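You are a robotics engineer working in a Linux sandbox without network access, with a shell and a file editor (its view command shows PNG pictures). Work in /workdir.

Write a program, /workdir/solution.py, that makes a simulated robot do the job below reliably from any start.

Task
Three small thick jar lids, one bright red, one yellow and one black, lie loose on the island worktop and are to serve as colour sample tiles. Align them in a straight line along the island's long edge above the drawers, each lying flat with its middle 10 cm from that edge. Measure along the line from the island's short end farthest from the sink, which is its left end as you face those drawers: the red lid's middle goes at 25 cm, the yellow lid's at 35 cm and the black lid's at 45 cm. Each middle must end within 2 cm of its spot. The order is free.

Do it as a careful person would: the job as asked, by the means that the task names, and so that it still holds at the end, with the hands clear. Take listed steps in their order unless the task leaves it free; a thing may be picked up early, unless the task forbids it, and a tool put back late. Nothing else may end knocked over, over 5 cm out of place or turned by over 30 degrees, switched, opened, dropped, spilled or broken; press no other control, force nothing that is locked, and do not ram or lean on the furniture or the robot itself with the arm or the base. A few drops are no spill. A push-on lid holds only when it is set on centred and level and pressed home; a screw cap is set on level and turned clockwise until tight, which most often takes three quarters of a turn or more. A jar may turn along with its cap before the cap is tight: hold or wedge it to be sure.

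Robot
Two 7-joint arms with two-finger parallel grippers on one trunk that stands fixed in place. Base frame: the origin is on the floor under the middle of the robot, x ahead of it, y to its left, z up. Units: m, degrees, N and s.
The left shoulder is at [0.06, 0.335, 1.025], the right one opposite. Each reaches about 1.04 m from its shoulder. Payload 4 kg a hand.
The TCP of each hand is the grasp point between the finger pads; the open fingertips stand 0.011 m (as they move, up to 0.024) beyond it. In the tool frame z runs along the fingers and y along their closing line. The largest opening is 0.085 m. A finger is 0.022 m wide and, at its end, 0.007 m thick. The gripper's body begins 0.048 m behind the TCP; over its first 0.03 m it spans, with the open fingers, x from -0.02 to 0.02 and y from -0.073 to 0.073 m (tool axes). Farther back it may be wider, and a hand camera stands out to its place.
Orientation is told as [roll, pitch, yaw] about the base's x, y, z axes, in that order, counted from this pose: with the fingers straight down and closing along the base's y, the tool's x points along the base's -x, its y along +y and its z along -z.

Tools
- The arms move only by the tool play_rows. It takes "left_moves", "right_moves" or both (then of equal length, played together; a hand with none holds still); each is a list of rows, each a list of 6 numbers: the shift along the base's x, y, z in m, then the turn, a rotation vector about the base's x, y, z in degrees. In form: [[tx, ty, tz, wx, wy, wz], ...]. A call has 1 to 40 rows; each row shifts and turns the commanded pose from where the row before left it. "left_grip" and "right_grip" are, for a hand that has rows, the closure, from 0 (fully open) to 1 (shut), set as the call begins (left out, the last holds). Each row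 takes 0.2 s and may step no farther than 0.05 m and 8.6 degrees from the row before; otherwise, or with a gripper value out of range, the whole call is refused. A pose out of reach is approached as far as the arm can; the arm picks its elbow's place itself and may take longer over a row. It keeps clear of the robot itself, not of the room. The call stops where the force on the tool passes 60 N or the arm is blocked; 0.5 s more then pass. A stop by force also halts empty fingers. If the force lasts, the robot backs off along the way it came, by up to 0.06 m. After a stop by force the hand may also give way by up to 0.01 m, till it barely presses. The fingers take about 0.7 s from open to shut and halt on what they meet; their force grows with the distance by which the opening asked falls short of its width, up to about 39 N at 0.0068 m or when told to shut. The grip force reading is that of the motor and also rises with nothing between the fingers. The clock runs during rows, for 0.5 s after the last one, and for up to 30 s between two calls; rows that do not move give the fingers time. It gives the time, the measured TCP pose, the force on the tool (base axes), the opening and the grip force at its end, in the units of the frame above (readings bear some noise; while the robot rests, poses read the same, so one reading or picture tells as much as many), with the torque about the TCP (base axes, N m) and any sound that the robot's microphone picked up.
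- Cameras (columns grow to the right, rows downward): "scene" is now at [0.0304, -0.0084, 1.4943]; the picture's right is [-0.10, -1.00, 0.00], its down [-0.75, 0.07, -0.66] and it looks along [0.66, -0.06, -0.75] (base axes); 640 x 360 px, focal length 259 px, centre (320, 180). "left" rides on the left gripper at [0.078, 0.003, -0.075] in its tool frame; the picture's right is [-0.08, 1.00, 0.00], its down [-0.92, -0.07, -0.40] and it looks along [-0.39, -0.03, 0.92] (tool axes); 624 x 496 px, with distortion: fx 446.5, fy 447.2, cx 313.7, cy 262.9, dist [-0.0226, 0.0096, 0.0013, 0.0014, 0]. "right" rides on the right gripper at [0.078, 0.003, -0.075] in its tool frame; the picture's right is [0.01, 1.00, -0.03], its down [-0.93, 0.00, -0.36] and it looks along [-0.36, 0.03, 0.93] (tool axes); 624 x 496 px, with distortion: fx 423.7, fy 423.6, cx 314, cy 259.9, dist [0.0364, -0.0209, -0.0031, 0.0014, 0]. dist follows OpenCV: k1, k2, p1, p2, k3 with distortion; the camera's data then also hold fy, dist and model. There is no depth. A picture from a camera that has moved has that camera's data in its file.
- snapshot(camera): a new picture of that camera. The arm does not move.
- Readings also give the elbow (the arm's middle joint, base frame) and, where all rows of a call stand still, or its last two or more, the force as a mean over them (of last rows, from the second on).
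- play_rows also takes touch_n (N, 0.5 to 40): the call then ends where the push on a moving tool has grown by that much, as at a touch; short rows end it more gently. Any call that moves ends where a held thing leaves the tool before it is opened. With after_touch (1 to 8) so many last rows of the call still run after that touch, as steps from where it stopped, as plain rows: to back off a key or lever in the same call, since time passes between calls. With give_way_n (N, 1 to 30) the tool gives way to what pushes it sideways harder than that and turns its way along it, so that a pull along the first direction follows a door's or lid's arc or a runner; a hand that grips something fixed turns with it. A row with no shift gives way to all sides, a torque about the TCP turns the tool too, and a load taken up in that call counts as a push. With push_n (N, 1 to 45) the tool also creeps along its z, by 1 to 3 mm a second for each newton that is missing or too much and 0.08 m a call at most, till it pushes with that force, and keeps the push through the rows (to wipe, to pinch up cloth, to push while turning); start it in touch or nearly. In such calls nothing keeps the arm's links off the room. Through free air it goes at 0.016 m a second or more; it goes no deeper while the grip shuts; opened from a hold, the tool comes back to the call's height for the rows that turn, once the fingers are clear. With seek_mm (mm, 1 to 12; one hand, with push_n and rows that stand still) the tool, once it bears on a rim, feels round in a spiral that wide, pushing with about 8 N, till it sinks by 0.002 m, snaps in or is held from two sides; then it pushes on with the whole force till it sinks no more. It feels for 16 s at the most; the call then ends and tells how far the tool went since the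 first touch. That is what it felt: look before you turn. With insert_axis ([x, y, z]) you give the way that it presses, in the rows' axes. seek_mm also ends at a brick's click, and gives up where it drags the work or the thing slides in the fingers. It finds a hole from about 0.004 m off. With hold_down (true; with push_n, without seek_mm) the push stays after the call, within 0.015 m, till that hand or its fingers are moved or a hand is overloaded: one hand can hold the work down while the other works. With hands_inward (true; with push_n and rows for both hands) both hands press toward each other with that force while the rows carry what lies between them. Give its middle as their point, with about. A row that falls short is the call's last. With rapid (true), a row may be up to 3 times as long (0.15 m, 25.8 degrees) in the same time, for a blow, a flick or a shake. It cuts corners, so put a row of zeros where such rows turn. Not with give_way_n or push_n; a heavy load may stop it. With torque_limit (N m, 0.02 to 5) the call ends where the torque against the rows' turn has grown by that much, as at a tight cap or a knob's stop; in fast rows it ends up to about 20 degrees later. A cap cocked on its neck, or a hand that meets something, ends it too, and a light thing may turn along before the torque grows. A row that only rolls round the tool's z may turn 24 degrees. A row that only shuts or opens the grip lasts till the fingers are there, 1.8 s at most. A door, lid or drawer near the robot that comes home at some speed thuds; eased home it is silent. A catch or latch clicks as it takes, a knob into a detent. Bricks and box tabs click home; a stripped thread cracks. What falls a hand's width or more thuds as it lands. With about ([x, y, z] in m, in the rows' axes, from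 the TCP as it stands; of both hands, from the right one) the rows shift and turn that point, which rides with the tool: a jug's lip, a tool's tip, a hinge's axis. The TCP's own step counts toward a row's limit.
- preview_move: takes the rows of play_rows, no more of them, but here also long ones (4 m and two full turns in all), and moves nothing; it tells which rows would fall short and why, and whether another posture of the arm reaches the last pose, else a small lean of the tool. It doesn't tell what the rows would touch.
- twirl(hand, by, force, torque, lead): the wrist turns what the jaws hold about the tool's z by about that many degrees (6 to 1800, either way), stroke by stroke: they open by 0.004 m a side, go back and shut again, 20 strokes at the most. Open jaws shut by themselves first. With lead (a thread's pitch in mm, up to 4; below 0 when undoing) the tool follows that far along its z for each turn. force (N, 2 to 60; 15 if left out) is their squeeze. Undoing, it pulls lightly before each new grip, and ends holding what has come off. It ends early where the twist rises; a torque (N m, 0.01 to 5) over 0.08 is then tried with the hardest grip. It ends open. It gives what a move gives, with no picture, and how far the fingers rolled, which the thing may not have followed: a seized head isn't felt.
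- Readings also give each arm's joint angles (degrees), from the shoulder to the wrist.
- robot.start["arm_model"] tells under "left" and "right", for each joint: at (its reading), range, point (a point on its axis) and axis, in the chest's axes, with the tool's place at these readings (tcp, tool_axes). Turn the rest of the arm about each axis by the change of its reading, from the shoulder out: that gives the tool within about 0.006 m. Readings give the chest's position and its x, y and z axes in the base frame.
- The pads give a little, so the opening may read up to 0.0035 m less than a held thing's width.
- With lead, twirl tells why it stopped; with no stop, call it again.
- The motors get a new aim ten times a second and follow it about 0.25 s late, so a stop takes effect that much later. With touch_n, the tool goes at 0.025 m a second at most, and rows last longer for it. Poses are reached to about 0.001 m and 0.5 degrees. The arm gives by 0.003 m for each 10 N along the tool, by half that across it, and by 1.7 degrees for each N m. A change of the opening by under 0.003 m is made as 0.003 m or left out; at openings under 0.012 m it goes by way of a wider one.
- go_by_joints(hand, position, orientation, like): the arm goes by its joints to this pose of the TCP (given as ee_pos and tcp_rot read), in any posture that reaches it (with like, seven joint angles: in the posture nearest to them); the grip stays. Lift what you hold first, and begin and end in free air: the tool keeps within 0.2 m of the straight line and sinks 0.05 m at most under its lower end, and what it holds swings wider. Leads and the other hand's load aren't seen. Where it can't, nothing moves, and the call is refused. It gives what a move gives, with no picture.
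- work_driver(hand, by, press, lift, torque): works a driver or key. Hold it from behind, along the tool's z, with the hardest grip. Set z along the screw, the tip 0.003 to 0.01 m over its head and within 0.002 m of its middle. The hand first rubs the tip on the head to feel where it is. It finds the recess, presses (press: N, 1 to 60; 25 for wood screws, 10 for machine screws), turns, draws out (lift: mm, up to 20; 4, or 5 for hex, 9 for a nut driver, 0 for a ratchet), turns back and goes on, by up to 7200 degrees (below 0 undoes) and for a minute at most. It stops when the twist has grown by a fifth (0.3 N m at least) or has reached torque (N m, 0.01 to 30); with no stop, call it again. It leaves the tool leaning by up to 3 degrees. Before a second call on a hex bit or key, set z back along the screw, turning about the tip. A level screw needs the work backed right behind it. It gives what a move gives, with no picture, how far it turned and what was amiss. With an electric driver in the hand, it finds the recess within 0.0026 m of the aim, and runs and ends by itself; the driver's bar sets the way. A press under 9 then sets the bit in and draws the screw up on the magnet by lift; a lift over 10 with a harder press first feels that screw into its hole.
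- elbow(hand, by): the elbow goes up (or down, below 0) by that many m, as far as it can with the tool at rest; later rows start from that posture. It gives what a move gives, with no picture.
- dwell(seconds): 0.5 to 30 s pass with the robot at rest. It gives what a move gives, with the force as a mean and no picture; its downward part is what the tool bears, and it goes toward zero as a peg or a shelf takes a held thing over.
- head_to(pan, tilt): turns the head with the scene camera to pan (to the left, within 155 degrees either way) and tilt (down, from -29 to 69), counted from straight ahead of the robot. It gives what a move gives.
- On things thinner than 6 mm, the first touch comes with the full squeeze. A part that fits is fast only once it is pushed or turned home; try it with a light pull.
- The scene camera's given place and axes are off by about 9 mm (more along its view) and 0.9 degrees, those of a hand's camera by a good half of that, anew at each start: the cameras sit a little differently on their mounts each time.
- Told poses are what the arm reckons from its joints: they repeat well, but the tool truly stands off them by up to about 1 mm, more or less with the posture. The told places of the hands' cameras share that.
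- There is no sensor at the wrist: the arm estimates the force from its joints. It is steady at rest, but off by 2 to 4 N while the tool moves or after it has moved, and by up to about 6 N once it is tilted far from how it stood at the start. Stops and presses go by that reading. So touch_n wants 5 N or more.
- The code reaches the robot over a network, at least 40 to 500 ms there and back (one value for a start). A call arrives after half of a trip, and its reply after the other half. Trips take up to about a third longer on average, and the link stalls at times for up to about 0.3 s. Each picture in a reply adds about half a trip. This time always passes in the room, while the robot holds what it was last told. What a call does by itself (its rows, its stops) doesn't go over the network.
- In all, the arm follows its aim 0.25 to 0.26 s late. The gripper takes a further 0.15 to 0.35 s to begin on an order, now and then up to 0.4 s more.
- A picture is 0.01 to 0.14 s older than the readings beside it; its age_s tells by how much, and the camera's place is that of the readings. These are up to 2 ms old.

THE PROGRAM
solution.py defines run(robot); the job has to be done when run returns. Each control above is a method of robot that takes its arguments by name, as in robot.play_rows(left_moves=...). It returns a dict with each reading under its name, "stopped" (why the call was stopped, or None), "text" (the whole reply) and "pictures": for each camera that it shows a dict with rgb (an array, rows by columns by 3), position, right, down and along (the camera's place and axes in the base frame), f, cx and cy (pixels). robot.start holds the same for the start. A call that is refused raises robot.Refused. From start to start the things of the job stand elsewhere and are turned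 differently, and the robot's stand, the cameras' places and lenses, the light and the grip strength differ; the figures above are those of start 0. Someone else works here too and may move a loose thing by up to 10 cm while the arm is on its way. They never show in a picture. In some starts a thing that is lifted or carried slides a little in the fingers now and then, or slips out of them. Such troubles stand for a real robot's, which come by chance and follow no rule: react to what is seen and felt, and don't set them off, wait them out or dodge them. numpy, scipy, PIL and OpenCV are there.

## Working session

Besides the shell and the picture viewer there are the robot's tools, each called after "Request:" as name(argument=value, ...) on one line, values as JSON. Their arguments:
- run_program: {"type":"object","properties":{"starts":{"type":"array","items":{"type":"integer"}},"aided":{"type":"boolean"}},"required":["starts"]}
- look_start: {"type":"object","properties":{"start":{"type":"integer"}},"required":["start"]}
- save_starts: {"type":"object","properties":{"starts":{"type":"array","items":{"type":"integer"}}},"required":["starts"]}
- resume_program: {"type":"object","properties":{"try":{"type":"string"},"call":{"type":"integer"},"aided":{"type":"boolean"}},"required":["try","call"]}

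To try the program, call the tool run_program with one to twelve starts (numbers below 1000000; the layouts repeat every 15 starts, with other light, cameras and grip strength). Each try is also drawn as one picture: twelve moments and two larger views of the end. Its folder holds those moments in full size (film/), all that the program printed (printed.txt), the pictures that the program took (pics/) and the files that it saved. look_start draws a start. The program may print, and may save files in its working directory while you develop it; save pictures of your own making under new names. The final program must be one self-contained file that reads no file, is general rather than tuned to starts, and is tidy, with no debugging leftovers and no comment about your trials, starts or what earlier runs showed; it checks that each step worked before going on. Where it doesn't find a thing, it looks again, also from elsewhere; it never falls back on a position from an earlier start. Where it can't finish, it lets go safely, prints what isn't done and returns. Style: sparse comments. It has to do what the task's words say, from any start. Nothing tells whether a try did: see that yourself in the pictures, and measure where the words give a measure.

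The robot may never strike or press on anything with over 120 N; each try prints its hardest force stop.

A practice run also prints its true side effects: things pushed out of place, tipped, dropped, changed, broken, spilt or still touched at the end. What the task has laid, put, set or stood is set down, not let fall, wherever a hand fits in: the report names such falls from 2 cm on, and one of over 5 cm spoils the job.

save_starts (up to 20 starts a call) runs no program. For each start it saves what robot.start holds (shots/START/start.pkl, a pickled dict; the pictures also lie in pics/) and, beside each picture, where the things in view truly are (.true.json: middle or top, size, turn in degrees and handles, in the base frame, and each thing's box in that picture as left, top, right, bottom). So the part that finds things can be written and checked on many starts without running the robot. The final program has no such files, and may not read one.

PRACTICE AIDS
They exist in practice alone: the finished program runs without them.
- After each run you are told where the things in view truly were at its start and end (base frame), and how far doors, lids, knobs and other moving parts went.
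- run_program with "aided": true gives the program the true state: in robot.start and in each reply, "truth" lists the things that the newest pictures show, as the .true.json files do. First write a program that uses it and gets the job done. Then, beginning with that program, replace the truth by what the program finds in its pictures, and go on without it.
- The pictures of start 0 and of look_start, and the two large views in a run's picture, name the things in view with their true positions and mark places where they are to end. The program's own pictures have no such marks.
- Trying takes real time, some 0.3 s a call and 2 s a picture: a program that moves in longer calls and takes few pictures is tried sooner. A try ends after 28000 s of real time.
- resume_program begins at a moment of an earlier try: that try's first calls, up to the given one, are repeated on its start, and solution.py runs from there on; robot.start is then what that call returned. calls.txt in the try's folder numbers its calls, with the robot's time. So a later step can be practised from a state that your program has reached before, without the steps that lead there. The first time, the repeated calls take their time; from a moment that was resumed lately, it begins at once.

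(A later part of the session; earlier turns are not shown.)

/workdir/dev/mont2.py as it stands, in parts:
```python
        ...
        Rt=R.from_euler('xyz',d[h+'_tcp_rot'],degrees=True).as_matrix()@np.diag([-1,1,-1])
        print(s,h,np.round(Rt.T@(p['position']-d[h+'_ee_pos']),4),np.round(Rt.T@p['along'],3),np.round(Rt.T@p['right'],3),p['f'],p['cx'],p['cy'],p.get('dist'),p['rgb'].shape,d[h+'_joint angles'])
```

Request:
run_program(starts=[0,2,3,4,5,6,8,9,10,11,17,19], aided=true)

```text
start 0: the program ran to its end; ended at 49 s after 22 calls; force stops 0; side effects: none; picture: runs/003_start0/film.png
truly, at the start (base frame, m): jar lid middle [0.698, -0.118, 0.907], turned -89.0 degrees; jar lid middle [0.665, 0.121, 0.907], turned -89.0 degrees; jar lid middle [0.687, -0.008, 0.907], turned -89.0 degrees
truly, at the end (base frame, m): jar lid middle [0.698, -0.118, 0.907], turned -89.0 degrees; jar lid middle [0.665, 0.121, 0.907], turned -89.0 degrees; jar lid middle [0.687, -0.008, 0.907], turned -89.0 degrees
truly, parts that move: top tool cabinet drawer slides from 0 (shut) to 475 (open) mm: 0 at the start, 0 to 0 on the way, 0 at the end
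J right 7.0 None [136.3, -22.9, 89.7, 79.8, 23.2, 99.4, 137.4] [8.8, -2.9, 24.9, 84.3, -4.4, 79.0, 16.7] [0.0428, -0.3389, 1.4451]
J left 15.4 None [-1.1, 18.5, -39.0, 78.2, 11.5, 87.3, 143.0] [-2.6, 3.7, -8.5, 77.8, 2.7, 78.8, -6.0] [0.086, 0.3369, 1.4449]

start 2: the program ran to its end; ended at 50 s after 22 calls; force stops 0; side effects: none; picture: runs/003_start2/film.png
truly, at the start (base frame, m): jar lid middle [0.699, -0.165, 0.902], turned -96.0 degrees; jar lid middle [0.695, 0.077, 0.902], turned -96.0 degrees; jar lid middle [0.701, -0.055, 0.902], turned -96.0 degrees
truly, at the end (base frame, m): jar lid middle [0.699, -0.165, 0.902], turned -96.0 degrees; jar lid middle [0.695, 0.077, 0.902], turned -96.0 degrees; jar lid middle [0.701, -0.055, 0.902], turned -96.0 degrees
truly, parts that move: top tool cabinet drawer slides from 0 (shut) to 475 (open) mm: 0 at the start, 0 to 0 on the way, 0 at the end
J right 7.5 None [-30.8, 13.5, -61.6, 85.4, 11.9, 88.1, 149.8] [-4.8, -2.2, 12.4, 83.9, -5.6, 79.2, 17.5] [0.0448, -0.3339, 1.4451]
J left 16.0 None [32.5, 6.7, -3.0, 78.2, 0.4, 95.0, 144.6] [8.3, 3.1, 3.6, 78.5, 1.5, 78.4, -4.9] [0.084, 0.3318, 1.4449]

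start 3: the program ran to its end; ended at 49 s after 22 calls; force stops 0; side effects: none; picture: runs/003_start3/film.png
truly, at the start (base frame, m): jar lid middle [0.779, -0.083, 0.896], turned -84.0 degrees; jar lid middle [0.725, 0.153, 0.896], turned -84.0 degrees; jar lid middle [0.758, 0.025, 0.896], turned -84.0 degrees
truly, at the end (base frame, m): jar lid middle [0.779, -0.083, 0.896], turned -84.0 degrees; jar lid middle [0.725, 0.153, 0.896], turned -84.0 degrees; jar lid middle [0.758, 0.025, 0.896], turned -84.0 degrees
truly, parts that move: top tool cabinet drawer slides from 0 (shut) to 475 (open) mm: 0 at the start, 0 to 0 on the way, 0 at the end
J right 7.2 None [35.0, 7.8, -1.0, 76.1, 0.1, 96.1, 144.0] [8.4, -2.7, 24.5, 84.2, -4.2, 79.0, 16.2] [0.0439, -0.338, 1.445]
J left 15.9 None [38.7, 1.4, 8.8, 79.4, -0.2, 99.2, 150.0] [2.6, 3.5, -2.6, 78.0, 2.0, 78.6, -5.2] [0.0862, 0.334, 1.4451]

start 4: the program ran to its end; ended at 44 s after 22 calls; force stops 0; side effects: none; picture: runs/003_start4/film.png
truly, at the start (base frame, m): jar lid middle [0.677, -0.193, 0.908], turned -94.0 degrees; jar lid middle [0.663, 0.049, 0.908], turned -94.0 degrees; jar lid middle [0.675, -0.082, 0.908], turned -94.0 degrees; top tool cabinet drawer middle [0.732, -0.086, 0.773], slid to 0.0 (shut 0.0, open 0.475)
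truly, at the end (base frame, m): jar lid middle [0.677, -0.193, 0.908], turned -94.0 degrees; jar lid middle [0.663, 0.049, 0.908], turned -94.0 degrees; jar lid middle [0.675, -0.082, 0.908], turned -94.0 degrees
truly, parts that move: top tool cabinet drawer slides from 0 (shut) to 475 (open) mm: 0 at the start, 0 to 0 on the way, 0 at the end
J right 7.7 None [-18.1, 9.8, -42.4, 88.9, 6.6, 83.9, 155.4] [-4.4, -2.2, 12.7, 83.9, -5.3, 79.1, 17.5] [0.045, -0.3341, 1.445]
J left 15.7 None [20.1, 22.9, -19.3, 74.8, 7.4, 83.5, 141.1] [9.9, 3.2, 5.4, 78.5, 1.3, 78.4, -4.3] [0.0839, 0.3308, 1.4451]

start 5: the program ran to its end; ended at 45 s after 22 calls; force stops 0; side effects: none; picture: runs/003_start5/film.png
truly, at the start (base frame, m): jar lid middle [0.707, -0.22, 0.897], turned -95.0 degrees; jar lid middle [0.697, 0.022, 0.897], turned -95.0 degrees; jar lid middle [0.706, -0.109, 0.897], turned -95.0 degrees
truly, at the end (base frame, m): jar lid middle [0.707, -0.22, 0.897], turned -95.0 degrees; jar lid middle [0.697, 0.022, 0.897], turned -95.0 degrees; jar lid middle [0.706, -0.109, 0.897], turned -95.0 degrees
truly, parts that move: top tool cabinet drawer slides from 0 (shut) to 475 (open) mm: 0 at the start, 0 to 0 on the way, 0 at the end
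J right 6.9 None [123.8, -37.7, 75.1, 83.4, 37.6, 104.3, 138.4] [1.5, -2.3, 18.5, 83.8, -5.2, 79.4, 17.1] [0.0449, -0.3361, 1.445]
J left 15.1 None [9.5, 19.7, -29.3, 71.9, 9.5, 90.7, 142.8] [4.9, 3.3, 0.0, 78.3, 1.7, 78.4, -4.7] [0.0849, 0.333, 1.4449]

start 6: the program ran to its end; ended at 52 s after 22 calls; force stops 0; side effects: none; picture: runs/003_start6/film.png
truly, at the start (base frame, m): jar lid middle [0.738, -0.203, 0.905], turned -95.0 degrees; jar lid middle [0.728, 0.039, 0.905], turned -95.0 degrees; jar lid middle [0.737, -0.092, 0.905], turned -95.0 degrees
truly, at the end (base frame, m): jar lid middle [0.738, -0.203, 0.905], turned -95.0 degrees; jar lid middle [0.728, 0.039, 0.905], turned -95.0 degrees; jar lid middle [0.737, -0.092, 0.905], turned -95.0 degrees
truly, parts that move: top tool cabinet drawer slides from 0 (shut) to 475 (open) mm: 0 at the start, 0 to 0 on the way, 0 at the end
J right 7.1 None [-49.4, 21.2, -89.4, 86.4, 21.2, 93.1, 141.3] [-18.8, -1.7, -1.1, 83.4, -6.0, 79.3, 17.8] [0.0472, -0.3311, 1.445]
J left 15.6 None [44.4, 11.7, 6.8, 73.1, -1.4, 95.2, 142.1] [10.7, 3.1, 6.5, 78.4, 0.9, 78.5, -4.2] [0.084, 0.331, 1.445]

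start 8: the program ran to its end; ended at 45 s after 22 calls; force stops 0; side effects: none; picture: runs/003_start8/film.png
truly, at the start (base frame, m): jar lid middle [0.703, -0.029, 0.898], turned -84.0 degrees; jar lid middle [0.647, 0.206, 0.898], turned -84.0 degrees; jar lid middle [0.681, 0.079, 0.898], turned -84.0 degrees
truly, at the end (base frame, m): jar lid middle [0.703, -0.029, 0.898], turned -84.0 degrees; jar lid middle [0.647, 0.206, 0.898], turned -84.0 degrees; jar lid middle [0.681, 0.079, 0.898], turned -84.0 degrees
truly, parts that move: top tool cabinet drawer slides from 0 (shut) to 475 (open) mm: 0 at the start, 0 to 0 on the way, 0 at the end
J right 7.0 None [-3.6, 19.7, -42.8, 81.7, 13.3, 83.7, 141.1] [-18.2, -1.8, -0.4, 83.6, -6.1, 79.2, 18.0] [0.0459, -0.331, 1.445]
J left 15.8 None [-1.0, 10.7, -26.1, 86.6, 4.7, 83.8, 154.7] [0.8, 3.5, -4.5, 78.0, 2.1, 78.7, -5.3] [0.0848, 0.335, 1.445]

start 9: the program ran to its end; ended at 49 s after 22 calls; force stops 0; side effects: none; picture: runs/003_start9/film.png
truly, at the start (base frame, m): jar lid middle [0.729, -0.168, 0.905], turned -95.0 degrees; jar lid middle [0.72, 0.073, 0.905], turned -95.0 degrees; jar lid middle [0.729, -0.058, 0.905], turned -95.0 degrees
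truly, at the end (base frame, m): jar lid middle [0.729, -0.168, 0.905], turned -95.0 degrees; jar lid middle [0.72, 0.073, 0.905], turned -95.0 degrees; jar lid middle [0.729, -0.058, 0.905], turned -95.0 degrees
truly, parts that move: top tool cabinet drawer slides from 0 (shut) to 475 (open) mm: 0 at the start, 0 to 0 on the way, 0 at the end
J right 7.6 None [-16.7, 12.0, -45.8, 79.6, 8.5, 91.8, 151.8] [-6.8, -1.9, 10.6, 83.6, -5.6, 79.4, 17.5] [0.0457, -0.3339, 1.445]
J left 15.9 None [8.0, 19.9, -30.7, 75.6, 10.0, 87.2, 142.3] [3.9, 3.4, -0.9, 78.2, 1.6, 78.5, -4.8] [0.085, 0.3341, 1.4447]

start 10: the program ran to its end; ended at 50 s after 22 calls; force stops 0; side effects: none; picture: runs/003_start10/film.png
truly, at the start (base frame, m): jar lid middle [0.75, -0.151, 0.913], turned -95.0 degrees; jar lid middle [0.749, -0.041, 0.913], turned -95.0 degrees
truly, at the end (base frame, m): jar lid middle [0.75, -0.151, 0.913], turned -95.0 degrees; jar lid middle [0.74, 0.09, 0.913], turned -95.0 degrees; jar lid middle [0.749, -0.041, 0.913], turned -95.0 degrees
truly, parts that move: top tool cabinet drawer slides from 0 (shut) to 475 (open) mm: 0 at the start, 0 to 0 on the way, 0 at the end
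J right 7.4 None [-17.1, 14.6, -50.9, 77.7, 11.4, 92.8, 147.7] [-5.1, -2.1, 12.1, 83.7, -5.5, 79.2, 17.3] [0.045, -0.334, 1.445]
J left 15.8 None [11.3, 20.1, -26.2, 78.8, 8.8, 83.0, 142.8] [5.4, 3.4, 0.8, 78.1, 1.2, 78.7, -4.4] [0.086, 0.3329, 1.445]

start 11: the program ran to its end; ended at 51 s after 22 calls; force stops 0; side effects: none; picture: runs/003_start11/film.png
truly, at the start (base frame, m): jar lid middle [0.77, -0.043, 0.9], turned -87.0 degrees; jar lid middle [0.727, 0.195, 0.9], turned -87.0 degrees; jar lid middle [0.754, 0.066, 0.9], turned -87.0 degrees
truly, at the end (base frame, m): jar lid middle [0.77, -0.043, 0.9], turned -87.0 degrees; jar lid middle [0.727, 0.195, 0.9], turned -87.0 degrees; jar lid middle [0.754, 0.066, 0.9], turned -87.0 degrees
truly, parts that move: top tool cabinet drawer slides from 0 (shut) to 475 (open) mm: 0 at the start, 0 to 0 on the way, 0 at the end
J right 7.3 None [4.0, 17.8, -31.8, 79.5, 9.4, 85.3, 144.8] [-15.7, -1.8, 1.8, 83.3, -5.8, 79.4, 17.6] [0.0461, -0.332, 1.445]
J left 15.9 None [-10.4, 16.3, -45.0, 83.6, 11.5, 84.7, 145.5] [0.1, 3.4, -5.3, 78.3, 2.2, 78.3, -5.3] [0.084, 0.3349, 1.4449]

start 17: the program ran to its end; ended at 47 s after 22 calls; force stops 0; side effects: none; picture: runs/003_start17/film.png
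truly, at the start (base frame, m): jar lid middle [0.699, -0.165, 0.902], turned -96.0 degrees; jar lid middle [0.695, 0.077, 0.902], turned -96.0 degrees; jar lid middle [0.701, -0.055, 0.902], turned -96.0 degrees
truly, at the end (base frame, m): jar lid middle [0.699, -0.165, 0.902], turned -96.0 degrees; jar lid middle [0.695, 0.077, 0.902], turned -96.0 degrees; jar lid middle [0.701, -0.055, 0.902], turned -96.0 degrees
truly, parts that move: top tool cabinet drawer slides from 0 (shut) to 475 (open) mm: 0 at the start, 0 to 0 on the way, 0 at the end
J right 7.3 None [128.1, -30.0, 91.8, 85.8, 30.2, 92.8, 145.8] [5.1, -2.5, 21.6, 84.1, -4.7, 79.1, 16.7] [0.0441, -0.3374, 1.445]
J left 15.6 None [31.1, 6.9, -4.8, 80.3, 0.6, 92.8, 144.2] [6.4, 3.3, 1.8, 78.2, 1.4, 78.6, -4.6] [0.0851, 0.333, 1.445]

start 19: the program ran to its end; ended at 48 s after 22 calls; force stops 0; side effects: none; picture: runs/003_start19/film.png
truly, at the start (base frame, m): jar lid middle [0.677, -0.193, 0.908], turned -94.0 degrees; jar lid middle [0.663, 0.048, 0.908], turned -94.0 degrees; jar lid middle [0.675, -0.083, 0.908], turned -94.0 degrees
truly, at the end (base frame, m): jar lid middle [0.677, -0.193, 0.908], turned -94.0 degrees; jar lid middle [0.663, 0.048, 0.908], turned -94.0 degrees; jar lid middle [0.675, -0.083, 0.908], turned -94.0 degrees
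truly, parts that move: top tool cabinet drawer slides from 0 (shut) to 475 (open) mm: 0 at the start, 0 to 0 on the way, 0 at the end
J right 7.6 None [105.0, -14.2, 76.5, 85.4, 13.9, 97.7, 153.0] [2.5, -2.4, 19.3, 83.9, -5.0, 79.2, 16.9] [0.0449, -0.3359, 1.4449]
J left 16.0 None [16.7, 20.4, -21.6, 68.5, 7.4, 92.3, 143.3] [6.1, 3.2, 1.3, 78.3, 1.5, 78.4, -4.6] [0.0839, 0.3331, 1.4448]
```

```bash
cd /workdir; cat > dev/t1.py <<'E'
import pickle,glob,numpy as np,cv2,time
for d in sorted(glob.glob('runs/003_*')):
    log=pickle.load(open(d+'/log.pkl','rb'))
    F=[];t=time.time()
    for h,r,_ in log[:8]:
        g=cv2.cvtColor(r['pictures'][h]['rgb'],cv2.COLOR_RGB2GRAY).astype(np.float32)
        g=np.log(g+8); b=cv2.GaussianBlur(g,(0,0),.7)-cv2.GaussianBlur(g,(0,0),8)
        im=np.clip(128+b*900,0,255).astype(np.uint8)
        F.append(cv2.SIFT_create(2500).detectAndCompute(im,None))
    out=[]
    for j in range(1,8):
        m=cv2.BFMatcher().knnMatch(F[0][1],F[j][1],k=2)
        m=[a for a,b in m if a.distance<.8*b.distance]
        p=np.float32([F[0][0][a.queryIdx].pt for a in m]);q=np.float32([F[j][0][a.trainIdx].pt for a in m])
        H,inl=cv2.findHomography(p,q,cv2.RANSAC,3)
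        out.append((len(m),int(inl.sum())))
    print(d,[len(f[0]) for f in F],out,round(time.time()-t,1))
print(log[0][1]['truth'])
E
python3 dev/t1.py; cat > dev/mont4.py <<'E'
import sys,glob,cv2,numpy as np,pickle
ims=[]
for d in sorted(glob.glob(sys.argv[1])):
    log=pickle.load(open(d+'/log.pkl','rb'))
    h,r,_=log[int(sys.argv[2])]
    im=r['pictures'][h]['rgb'][:,:,::-1].copy(); cv2.putText(im,d.split('_')[-1],(10,30),0,1,(0,0,255),2)
    ims.append(cv2.resize(im,None,fx=.65,fy=.65,interpolation=cv2.INTER_AREA))
cv2.imwrite('dev/m.png',np.vstack([np.hstack(ims[i:i+4]) for i in range(0,len(ims),4)]))
E
python3 dev/mont4.py 'runs/003_*' 0
```

```text
runs/003_start0 [2501, 2500, 2501, 2500, 2500, 2501, 2500, 2500] [(997, 910), (474, 401), (434, 364), (613, 548), (521, 463), (876, 788), (728, 675)] 1.0
runs/003_start10 [2500, 2500, 2500, 2500, 2500, 2500, 2502, 2500] [(540, 470), (241, 193), (216, 167), (400, 336), (321, 268), (635, 584), (420, 371)] 1.0
runs/003_start11 [2500, 2500, 2500, 2500, 2501, 2500, 2500, 2500] [(943, 874), (519, 457), (477, 400), (625, 537), (449, 377), (1067, 1005), (601, 547)] 1.0
runs/003_start17 [2501, 2500, 2500, 2500, 2501, 2501, 2502, 2500] [(742, 656), (542, 462), (438, 350), (757, 638), (518, 441), (766, 705), (524, 476)] 0.9
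runs/003_start19 [2500, 2500, 2500, 2500, 2500, 2500, 2500, 2500] [(537, 456), (294, 201), (269, 180), (412, 302), (363, 264), (622, 529), (347, 292)] 1.0
runs/003_start2 [2500, 2501, 2500, 2500, 2501, 2500, 2500, 2500] [(656, 586), (411, 346), (348, 275), (566, 502), (415, 356), (880, 806), (531, 470)] 1.0
runs/003_start3 [2500, 2501, 2500, 2502, 2500, 2500, 2500, 2501] [(1096, 1026), (559, 509), (513, 463), (785, 714), (507, 452), (766, 711), (575, 518)] 0.9
runs/003_start4 [2500, 2501, 2500, 2501, 2500, 2500, 2500, 2501] [(742, 630), (498, 426), (426, 327), (710, 610), (547, 447), (887, 804), (720, 674)] 0.9
runs/003_start5 [2500, 2500, 2500, 2500, 2500, 2500, 2500, 2501] [(700, 620), (467, 382), (404, 313), (731, 611), (630, 531), (961, 885), (702, 654)] 1.0
runs/003_start6 [2500, 2500, 2500, 2500, 2501, 2500, 2501, 2500] [(502, 428), (213, 152), (175, 98), (412, 317), (484, 399), (820, 761), (685, 610)] 0.9
runs/003_start8 [2500, 2500, 2500, 2500, 2500, 2500, 2500, 2500] [(795, 694), (685, 571), (568, 491), (695, 573), (443, 349), (625, 560), (637, 583)] 1.0
runs/003_start9 [2500, 2501, 2500, 2500, 2500, 2501, 2500, 2500] [(757, 678), (343, 272), (278, 214), (534, 458), (478, 428), (902, 824), (448, 387)] 1.0
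[{'name': 'jar lid', 'centre': [0.729, -0.168, 0.905], 'size': [0.03, 0.03, 0.011], 'yaw': -95.0, 'tilt': 0, 'foot_top_z': [0.9, 0.911]}, {'name': 'jar lid', 'centre': [0.72, 0.073, 0.905], 'size': [0.03, 0.03, 0.011], 'yaw': -95.0, 'tilt': 0, 'foot_top_z': [0.9, 0.911]}, {'name': 'jar lid', 'centre': [0.729, -0.058, 0.905], 'size': [0.03, 0.03, 0.011], 'yaw': -95.0, 'tilt': 0, 'foot_top_z': [0.9, 0.911]}]
```

View /workdir/dev/m.png

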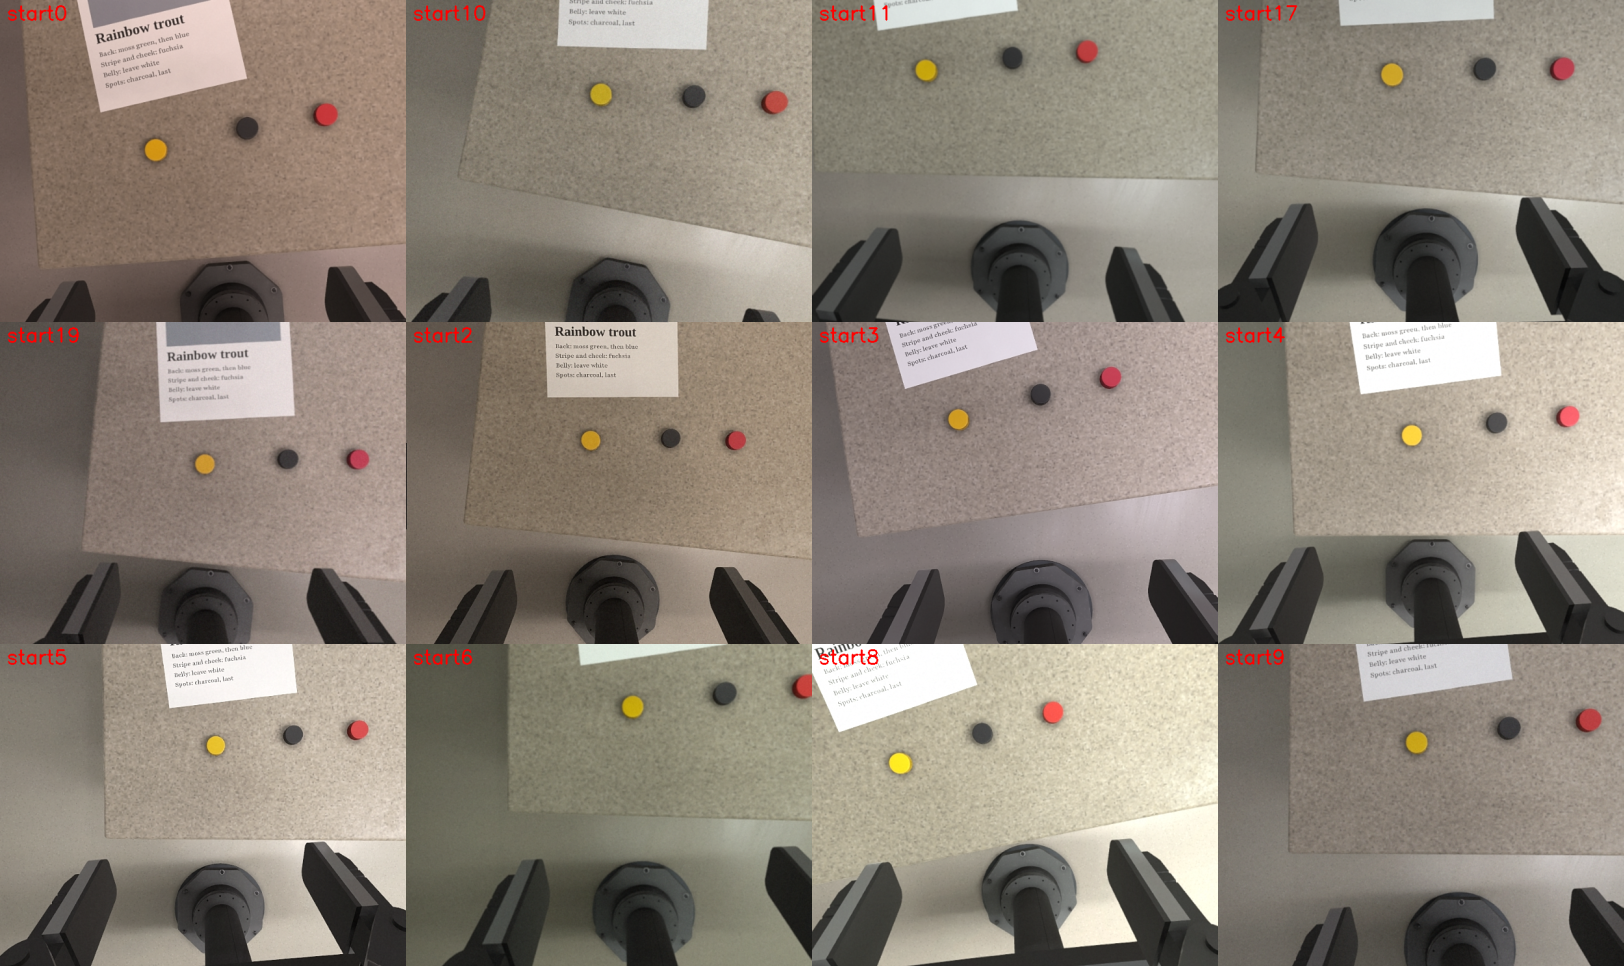

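```bash
cd /workdir; cat > dev/vision.py <<'E'
"""Lay three jar lids in a row along the front edge of the island worktop."""
from collections import namedtuple
from itertools import combinations, product

import cv2
import numpy as np
from scipy.optimize import least_squares
from scipy.spatial.transform import Rotation

# Worktop coordinates: (from the left end, from the front edge).
SPOTS = {"red": (0.25, 0.10), "yellow": (0.35, 0.10), "black": (0.45, 0.10)}
LID_THICKNESS = 0.011
LID_DIAMETERS = (0.022, 0.042)

UP = np.array([0.0, 0.0, 1.0])

Lid = namedtuple("Lid", "xy diameter misfit")


class Failure(Exception):
    """A step did not work."""


def distance(a, b):
    return float(np.linalg.norm(np.subtract(a, b)))


def direction(degrees):
    return np.array([np.cos(np.radians(degrees)), np.sin(np.radians(degrees))])


def grid(first, second):
    return np.stack(np.meshgrid(first, second, indexing="ij"), axis=-1)


def blur(image, sigma):
    return cv2.GaussianBlur(image, (0, 0), sigma)


class View:
    """A hand camera's picture; `error` corrects its told pose (turn, shift, in its own axes)."""

    def __init__(self, camera, picture, error):
        self.camera, self.error = camera, error
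        self.image = np.log(np.asarray(picture["rgb"], np.float32) + 8)
        self.told_axes = np.column_stack([picture[k] for k in ("right", "down", "along")])
        self.told_position = np.asarray(picture["position"], float)
        self.focal = np.array([picture["f"], picture.get("fy", picture["f"])])
        self.centre = np.array([picture["cx"], picture["cy"]])
        self.dist = np.asarray(picture.get("dist", np.zeros(5)), float)

    def pose(self):
        return (self.told_position + self.told_axes @ self.error[3:],
                self.told_axes @ cv2.Rodrigues(self.error[:3])[0])

    def undistort(self, pixels):
        seen = (np.reshape(pixels, (-1, 1, 2)) - self.centre) / self.focal
        return cv2.undistortPoints(seen, np.eye(3), self.dist).reshape(-1, 2)

    def on_plane(self, rays, z):
        position, axes = self.pose()
        along = rays @ axes[:, :2].T + axes[:, 2]
        return position[:2] + along[:, :2] * (z - position[2]) / along[:, 2:]

    def sample(self, points, z):
        """Log colours at a grid of points of a level plane, and which of them are in view."""
        position, axes = self.pose()
        local = (points - position[:2]) @ axes[:2] + (z - position[2]) * axes[2]
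        depth = np.maximum(local[..., 2], 1e-3)
        x, y = np.clip(local[..., 0] / depth, -1.2, 1.2), np.clip(local[..., 1] / depth, -1.2, 1.2)
        k1, k2, p1, p2, k3 = self.dist
        r2 = x * x + y * y
        radial = 1 + r2 * (k1 + r2 * (k2 + r2 * k3))
        col = (x * radial + 2 * p1 * x * y + p2 * (r2 + 2 * x * x)) * self.focal[0] + self.centre[0]
        row = (y * radial + 2 * p2 * x * y + p1 * (r2 + 2 * y * y)) * self.focal[1] + self.centre[1]
        rows, cols = self.image.shape[:2]
        seen = (col > 3) & (col < cols - 4) & (row > 3) & (row < rows - 4)
        return cv2.remap(self.image, np.float32(col), np.float32(row), cv2.INTER_LINEAR,
                         borderMode=cv2.BORDER_REPLICATE), seen

    def features(self):
        grey = self.image.mean(axis=2)
        speckle = np.uint8(np.clip(128 + 900 * (blur(grey, 0.7) - blur(grey, 8)), 0, 255))
        points, descriptors = cv2.SIFT_create(2500).detectAndCompute(speckle, None)
        if len(points) < 20:
            raise Failure(f"the {self.camera} camera shows no detail")
        return self.undistort([p.pt for p in points]), descriptors


class Worktop:
    """The worktop's height and corner, and the cameras' mounting errors, from overlapping views."""

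    def __init__(self):
        self.mounts = {"left": np.zeros(6), "right": np.zeros(6)}
        self.features = {}
        self.links = []
        self.z = self.corner = self.turn = None

    @staticmethod
    def axes(turn):
        return np.array([direction(turn - 90), direction(turn)])

    def to_base(self, place):
        return self.corner + np.asarray(place) @ self.axes(self.turn)

    def from_base(self, xy):
        return (xy - self.corner) @ self.axes(self.turn).T

    def add(self, view):
        """Match the view's speckle with that of the earlier views; True if any fits."""
        rays, descriptors = view.features()
        known = len(self.links)
        for other, (other_rays, other_descriptors) in self.features.items():
            if distance(view.told_position, other.told_position) < 0.04:
                continue
            pairs = cv2.BFMatcher().knnMatch(descriptors, other_descriptors, k=2)
            good = [best for best, second in pairs if best.distance < 0.8 * second.distance]
            a, b = rays[[m.queryIdx for m in good]], other_rays[[m.trainIdx for m in good]]
            gap = view.on_plane(a, 0) - other.on_plane(b, 0)
            closing = gap - view.on_plane(a, 1) + other.on_plane(b, 1)
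            heights = (gap * closing).sum(axis=1) / ((closing ** 2).sum(axis=1) + 1e-12)
            raised = np.flatnonzero((heights > 0.5) & (heights < view.told_position[2] - 0.14))
            if len(raised) < 30:
                continue
            flat = raised[cv2.findHomography(a[raised], b[raised], cv2.RANSAC, 0.004)[1].ravel() > 0]
            if len(flat) >= 30:
                some = flat[np.linspace(0, len(flat) - 1, 30).astype(int)]
                self.links.append((view, a[some], other, b[some], np.median(heights[flat])))
        self.features[view] = rays, descriptors
        return len(self.links) > known

    def calibrate(self):
        """Find the height and the camera errors at which all matches meet on one level plane."""
        if not self.links:
            raise Failure("the worktop was not seen")
        mount_scale = np.repeat([0.01, 0.005], 3)
        pose_scale = np.repeat([0.0015, 0.0005], 3)

        def residuals(x):
            self.z = x[0]
            errors = x[1:].reshape(-1, 6)
            self.mounts = dict(zip(self.mounts, errors[:2] * mount_scale))
            for view, own in zip(self.features, errors[2:] * pose_scale):
                view.error = self.mounts[view.camera] + own
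            gaps = [v.on_plane(a, self.z) - w.on_plane(b, self.z) for v, a, w, b, _ in self.links]
            return np.concatenate([np.ravel(gaps) / 0.0007, x[1:]])

        guess = np.zeros(13 + 6 * len(self.features))
        guess[0] = np.median([link[-1] for link in self.links])
        fit = least_squares(residuals, guess, loss="soft_l1", f_scale=2, x_scale="jac", max_nfev=40)
        if np.median(np.abs(residuals(fit.x))) > 2:
            raise Failure("the views of the worktop do not agree")

    def evidence(self, points):
        """Above 0 where the views show the same speckle at worktop height, below 0 where they differ."""
        layers = []
        for view in self.features:
            image, seen = view.sample(points, self.z)
            grey = image.mean(axis=2)
            speckle = blur(grey, 0.6) - blur(grey, 1.8)
            layers.append((speckle / np.sqrt(blur(speckle ** 2, 2) + 1e-5), np.float32(seen)))
        agreement, pairs = np.zeros((2, *points.shape[:2]), np.float32)
        for (a, seen_a), (b, seen_b) in combinations(layers, 2):
            agreement += a * b * seen_a * seen_b
            pairs += seen_a * seen_b
        return np.clip(blur(agreement / np.maximum(pairs, 1), 1.5) - 0.25, -0.2, 0.2) * (pairs > 0)

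    def find_corner(self):
        """Fit the front and left edges; True if both were seen with free space beyond them."""
        step = 0.002
        points = grid(np.arange(0.1, 1.1, step), np.arange(-0.6, 1.0, step))
        evidence = self.evidence(points)
        places, weights = points[evidence != 0], evidence[evidence != 0]
        best = -np.inf
        for turn in np.arange(-35, 35.1, 1.0):
            cells = np.round(places @ self.axes(turn).T / step).astype(int)
            far = cells.max(axis=0)
            cells = far - cells
            shape = cells.max(axis=0) + 1
            sums = np.bincount(np.ravel_multi_index(cells.T, shape), weights, shape.prod())
            sums = sums.reshape(shape).cumsum(axis=0).cumsum(axis=1)
            if sums.max() > best:
                best, self.turn = sums.max(), turn
                self.corner = (far - np.unravel_index(sums.argmax(), shape)) * step @ self.axes(turn)
        local = self.from_base(places)
        for across, along in (local.T, local.T[::-1]):
            beside = (along > 0) & (along < 0.2)
            for side in (1, -1):
                strip = weights[beside & (np.abs(across - side * 0.02) < 0.01)]
                if (side * strip > 0).sum() * step ** 2 < 0.6 * 0.2 * 0.02:
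                    return False
        self.sharpen_corner()
        return True

    def sharpen_corner(self):
        """Move both edges onto the strongest straight step in colour close to them."""
        offsets = np.arange(-0.012, 0.0121, 0.0005)
        front = grid(np.arange(540) * 0.001 + 0.01, offsets)
        left = grid(np.arange(300) * 0.001 + 0.01, offsets)[..., ::-1]
        fits = []
        for turn in self.turn + np.arange(-2, 2.01, 0.1):
            strength = np.zeros((2, len(offsets)))
            for view, (edge, strip) in product(self.features, enumerate((left, front))):
                image, seen = view.sample(self.corner + strip @ self.axes(turn), self.z)
                pieces = image.reshape(-1, 30, len(offsets), 3).mean(axis=1)
                whole = seen.reshape(len(pieces), -1).all(axis=1)
                steps = np.linalg.norm(np.gradient(pieces, axis=1), axis=2)[whole]
                strength[edge] += (steps / (steps.mean(axis=1, keepdims=True) + 0.005)).sum(axis=0)
            fits.append((strength.max(axis=1).sum(), turn, offsets[strength.argmax(axis=1)]))
        _, self.turn, shift = max(fits, key=lambda fit: fit[0])
        self.corner = self.corner + shift @ self.axes(self.turn)


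def colour_masks(image, seen):
    """For each lid colour, masks at several strengths, judged against the worktop's own colour."""
    red, green, blue = np.moveaxis(blur(image, 0.8) - np.median(image[seen], axis=0), 2, 0)
    for level in (0.35, 0.5, 0.65):
        yield "red", (red - green > level) & (green - blue < 0.5 * (red - green))
        yield "yellow", (green - blue > level + 0.1) & (red - green < 0.7 * (green - blue))
    brightest = np.maximum(red, np.maximum(green, blue))
    neutral = brightest - np.minimum(red, np.minimum(green, blue)) < 0.45
    for level in (0.3, 0.4, 0.5, 0.6, 0.75, 0.9):
        yield "black", (brightest < -level) & neutral


def find_lids(view, worktop):
    """The best fitting round patch of each colour that lies wholly in view on the worktop."""
    step = 0.001
    z = worktop.z + LID_THICKNESS / 2
    position = view.pose()[0]
    middle = view.on_plane(np.zeros((1, 2)), z)[0]
    span = np.arange(-0.4, 0.4, step)
    points = middle + grid(span, span)
    image, seen = view.sample(points, z)
    inside = worktop.from_base(points).min(axis=2)
    if not (seen & (inside > 0)).any():
        return {}
    usable = cv2.erode(np.uint8(seen & (inside > -0.02)), np.ones((3, 3))) > 0
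    kernel = cv2.getStructuringElement(cv2.MORPH_ELLIPSE, (5, 5))
    lids = {}
    for colour, mask in colour_masks(image, seen & (inside > 0)):
        mask = cv2.morphologyEx(np.uint8(mask & seen), cv2.MORPH_OPEN, kernel)
        for contour in cv2.findContours(mask, cv2.RETR_EXTERNAL, cv2.CHAIN_APPROX_NONE)[0]:
            cols, rows = contour[:, 0].T
            if not 50 < len(rows) < 250 or not usable[rows, cols].all():
                continue
            lid = fit_lid(points[rows, cols], position - z * UP)
            if lid and (colour not in lids or lid.misfit < lids[colour].misfit):
                lids[colour] = lid
    return lids


def fit_lid(outline, eye):
    """Fit the outline of a flat-lying disc; `eye` has its height above the disc's middle."""
    middle = outline.mean(axis=0)
    smear = (middle - eye[:2]) / eye[2] * LID_THICKNESS / 2

    def radii(xy):
        offsets = outline - xy
        share = np.clip(offsets @ smear / (smear @ smear + 1e-12), -1, 1)
        return np.linalg.norm(offsets - np.outer(share, smear), axis=1)

    middle = least_squares(lambda xy: (radii(xy) - radii(xy).mean()) * 1000, middle).x
    diameter, misfit = 2 * radii(middle).mean(), radii(middle).std()
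    if LID_DIAMETERS[0] < diameter < LID_DIAMETERS[1] and misfit < 0.05 * diameter:
        return Lid(middle, diameter, misfit)
    return None
E
cat > dev/t2.py <<'E'
import pickle,glob,numpy as np,cv2,time,sys
sys.path.insert(0,'dev')
from vision import *
np.set_printoptions(precision=1,suppress=True,linewidth=200)
ev=[]
for d in sorted(glob.glob('runs/003_*')):
    log=pickle.load(open(d+'/log.pkl','rb'))
    T=[t for t in log[-1][1]['truth'] if t['name']=='jar lid']
    tr=dict(zip(('red','yellow','black'),[np.array(t['centre']) for t in T]))
    W=Worktop(); t=time.time(); V=[]
    for h,r,_ in log[:8]:
        v=View(h,r['pictures'][h],np.zeros(6)); W.add(v); V.append(v)
    t1=time.time();W.calibrate(); t2=time.time(); ok=W.find_corner(); t3=time.time()
    print(d,ok,'dz %.1f'%((W.z-tr['red'][2]+.0055)*1e3),'corner',W.corner*1e3,'turn %.1f'%W.turn,T[0]['yaw']+90,[W.from_base(p[:2])*1e3 for p in tr.values()],'t %.1f %.1f %.1f'%(t1-t,t2-t1,t3-t2))
    print('   mounts',[np.r_[np.degrees(m[:3]),m[3:]*1e3] for m in W.mounts.values()])
    s=''
    for v in V:
        v.error=W.mounts[v.camera]
        L=find_lids(v,W)
        s+=' | '+' '.join('%s%.1f/%.0f/%.1f'%(c[0],distance(l.xy,tr[c][:2])*1e3,l.diameter*1e3,l.misfit*1e3) for c,l in L.items())
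    print('  ',s,'%.1f'%(time.time()-t3))
    W.calibrate()
    e=W.evidence(grid(np.arange(0.3, 1., .002), np.arange(-0.4, .6, .002)))
    ev.append(cv2.resize(np.uint8(128+e[::-1,::-1]*600),None,fx=.7,fy=.7))
cv2.imwrite('dev/m.png',np.vstack([np.hstack(ev[i:i+4]) for i in range(0,12,4)]))
E
python3 dev/t2.py
```

```text
runs/003_start0 True dz -2.0 corner [505.2 304.9] turn 0.6 1.0 [array([424.9, 188.3]), array([185.5, 157.9]), array([314.7, 178.5])] t 1.6 0.9 1.0
   mounts [array([ 0.6, -0.1, -0.3,  1.4, -4.8,  6.7]), array([-0.1,  0. ,  0.5,  1.4,  4.2, -9.8])]
    | r0.5/27/0.4 y1.2/30/0.3 b1.0/29/0.4 | y0.8/28/0.3 | y0.2/27/0.4 | y0.5/27/0.3 | y1.0/30/0.4 b1.9/31/0.8 | r0.4/29/0.4 b0.9/29/0.3 | r0.2/29/0.3 y1.2/28/0.3 b0.5/29/0.4 | r0.3/30/0.4 b0.6/29/0.4 0.7
runs/003_start10 True dz 1.6 corner [594.9 287.8] turn -4.6 -5.0 [array([424.9, 189.8]), array([185.5, 160.5]), array([315.4, 180. ])] t 1.6 0.6 0.9
   mounts [array([ 0.3, -0.5,  0. ,  3.2, -3.3, 13. ]), array([ 0.2,  0.3,  0.3, -2.5,  1.7, -7.2])]
    | r0.6/29/0.4 y1.0/29/0.3 b2.0/29/0.6 | y0.6/28/0.4 |  |  |  |  | r0.1/28/0.5 y1.0/27/0.4 b1.2/28/0.4 | r1.0/29/0.4 0.6
runs/003_start11 True dz 1.3 corner [558.4 370.2] turn 3.1 3.0 [array([424.1, 188.9]), array([184.1, 158.9]), array([314.4, 178.9])] t 1.6 0.4 1.0
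   mounts [array([ 0.3, -0. , -0.4, -1.7, -2.2,  1.7]), array([ 0.2, -0.1,  0.4,  4.7,  3.3, -0.9])]
    | r0.9/27/0.5 y0.8/30/0.4 b1.1/29/0.4 | y1.3/28/0.3 | y1.0/28/0.4 |  |  |  | r1.2/28/0.4 y1.4/28/0.4 b1.0/28/0.3 | r0.8/29/0.4 0.7
runs/003_start17 True dz -2.0 corner [557.2 278.8] turn -6.2 -6.0 [array([425.9, 188.9]), array([185.7, 158.8]), array([316.3, 179. ])] t 1.6 0.6 0.9
   mounts [array([-0. , -0.1, -0.3,  3.1,  1.9, -4. ]), array([ 0.3,  0. ,  0.3,  4.9, -0.1, -2.3])]
    | r0.3/29/0.4 y0.9/28/0.3 b2.0/28/0.3 |  | y0.6/27/0.4 |  |  |  | r0.3/27/0.4 y0.5/27/0.3 b1.3/29/0.3 | r1.1/29/0.4 b2.4/29/0.4 0.6
runs/003_start19 True dz 3.6 corner [517.3 243.5] turn -3.8 -4.0 [array([425. , 188.3]), array([185.4, 158.4]), array([315.3, 179. ])] t 1.6 0.6 1.0
   mounts [array([-0.1,  0.1, -0.3, -7.2, -0.7, -6.2]), array([-0. , -0.1, -0. ,  0.5,  0.7, 12.5])]
    | r0.7/29/0.4 y0.2/29/0.3 b1.8/28/0.4 | y0.6/27/0.3 | y0.1/28/0.4 |  | y0.2/28/0.4 b2.0/29/0.4 | r0.8/28/0.4 y0.1/29/0.4 b1.5/29/0.4 | r0.1/28/0.3 y1.1/28/0.3 b1.3/29/0.4 | r0.7/29/0.4 b1.1/28/0.3 0.6
runs/003_start2 True dz 4.1 corner [557.1 278.3] turn -6.2 -6.0 [array([425.4, 188.9]), array([185.2, 158.8]), array([315.8, 179. ])] t 1.6 0.7 0.9
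   mounts [array([-0.4, -0.3, -0. , -2.6, -4. ,  2.1]), array([0.3, 0.2, 0.3, 3.6, 4.7, 3. ])]
    | r0.8/26/0.4 y0.1/29/0.3 b1.5/29/0.4 | y0.8/28/0.3 | y0.3/28/0.3 | y1.1/26/0.3 | y0.3/29/0.4 b2.2/31/0.6 | r0.8/29/0.4 b1.2/30/0.5 | r1.0/28/0.3 y0.7/29/0.4 b1.8/29/0.4 | r0.5/28/0.4 b1.8/30/0.4 0.6
runs/003_start3 True dz 0.5 corner [548.  320.5] turn 5.7 6.0 [array([424.5, 189.8]), array([184.3, 159.5]), array([314.9, 179.6])] t 1.6 0.6 0.9
   mounts [array([-0.1,  0.1, -0.2, -1.4, -2.1, -4.8]), array([ 0.4, -0.3, -0.1,  2.6, -0.6,  6.4])]
    | r0.8/27/0.4 y0.1/28/0.3 b1.6/30/0.6 | y1.3/29/0.3 | y1.1/28/0.4 | y1.0/28/0.3 |  | b1.0/28/0.3 | r0.6/28/0.4 b1.1/28/0.3 |  0.6
runs/003_start4 True dz -0.8 corner [517.3 244. ] turn -3.7 -4.0 [array([425.8, 187.5]), array([185.2, 158. ]), array([315.1, 178.4])] t 1.6 0.4 0.9
   mounts [array([ 0.1,  0.2,  0.1, -0.6, -0.6,  3.5]), array([ 0.4,  0.2,  0.4,  0.4, -0.5, -2.1])]
    | r1.0/26/0.4 y0.8/29/0.3 b1.1/28/0.3 | y1.4/27/0.3 | y0.8/28/0.4 |  | y0.9/28/0.4 b1.4/30/0.5 | b0.5/29/0.3 | r0.8/27/0.4 y0.6/28/0.4 b0.8/29/0.5 | r0.7/28/0.4 y0.5/29/0.4 b1.1/29/0.4 0.6
runs/003_start5 True dz 1.9 corner [553.3 220.1] turn -4.6 -5.0 [array([426.4, 188.5]), array([186. , 159.1]), array([315.8, 178.6])] t 1.6 0.6 1.0
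   mounts [array([ 0.2, -0.1,  0. ,  0.4,  3.6,  0.7]), array([-0.2, -0.2, -0.1,  3.8,  1.3,  0.4])]
    | r0.5/26/0.3 y0.4/28/0.3 b1.0/29/0.4 |  |  |  | y0.3/29/0.4 | y0.4/29/0.4 b0.5/29/0.4 | r0.1/28/0.4 y0.4/29/0.3 b0.3/28/0.3 | r1.3/29/0.4 y1.8/27/0.3 b1.9/28/0.3 0.6
runs/003_start6 True dz 2.0 corner [584.5 238. ] turn -4.8 -5.0 [array([426.6, 189.9]), array([186.3, 159.7]), array([316.1, 179.6])] t 1.5 0.5 0.9
   mounts [array([-0.2,  0.5,  0.1, -4.8,  2. ,  1.2]), array([-0.4,  0.4, -0.2,  1. ,  1.9,  1.4])]
    | y1.1/28/0.4 b2.4/28/0.5 |  |  |  |  |  | r1.5/27/0.4 y1.3/29/0.3 b1.8/29/0.4 | r1.6/29/0.4 b2.2/29/0.4 0.5
runs/003_start8 True dz -0.1 corner [470.6 375.9] turn 6.0 6.0 [array([426.9, 188.8]), array([187.4, 157.6]), array([317.2, 178.2])] t 1.6 1.0 0.9
   mounts [array([ 0.1, -0.2, -0. , -1.7, -4.3,  3.3]), array([-0.1,  0.1, -0.5, -1.5,  4.1, -9.8])]
    | r0.6/28/0.4 y1.7/29/0.3 b2.0/29/0.3 | y1.4/30/0.2 b2.2/29/0.4 | y0.9/29/0.3 b2.6/30/0.7 | y1.0/27/0.4 | y1.3/30/0.4 | r0.5/28/0.4 | r1.0/30/0.4 b1.0/28/0.3 | r1.1/29/0.4 b1.0/29/0.3 0.7
runs/003_start9 True dz -1.3 corner [577.4 271.7] turn -4.8 -5.0 [array([425.5, 187.9]), array([186.1, 158.7]), array([315.9, 178.7])] t 1.6 0.7 0.9
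   mounts [array([-0.3, -0.5, -0. , -1.2, -1.6, -3.1]), array([-0.3, -0.1, -0.3, -0.7, -1.3,  0.3])]
    | r1.3/29/0.4 y1.8/28/0.3 b2.1/29/0.5 | y1.1/27/0.4 |  |  |  | b1.1/29/0.4 | r1.6/29/0.4 y1.8/27/0.4 b1.8/29/0.4 | r1.0/29/0.4 b1.6/30/0.4 0.6
```

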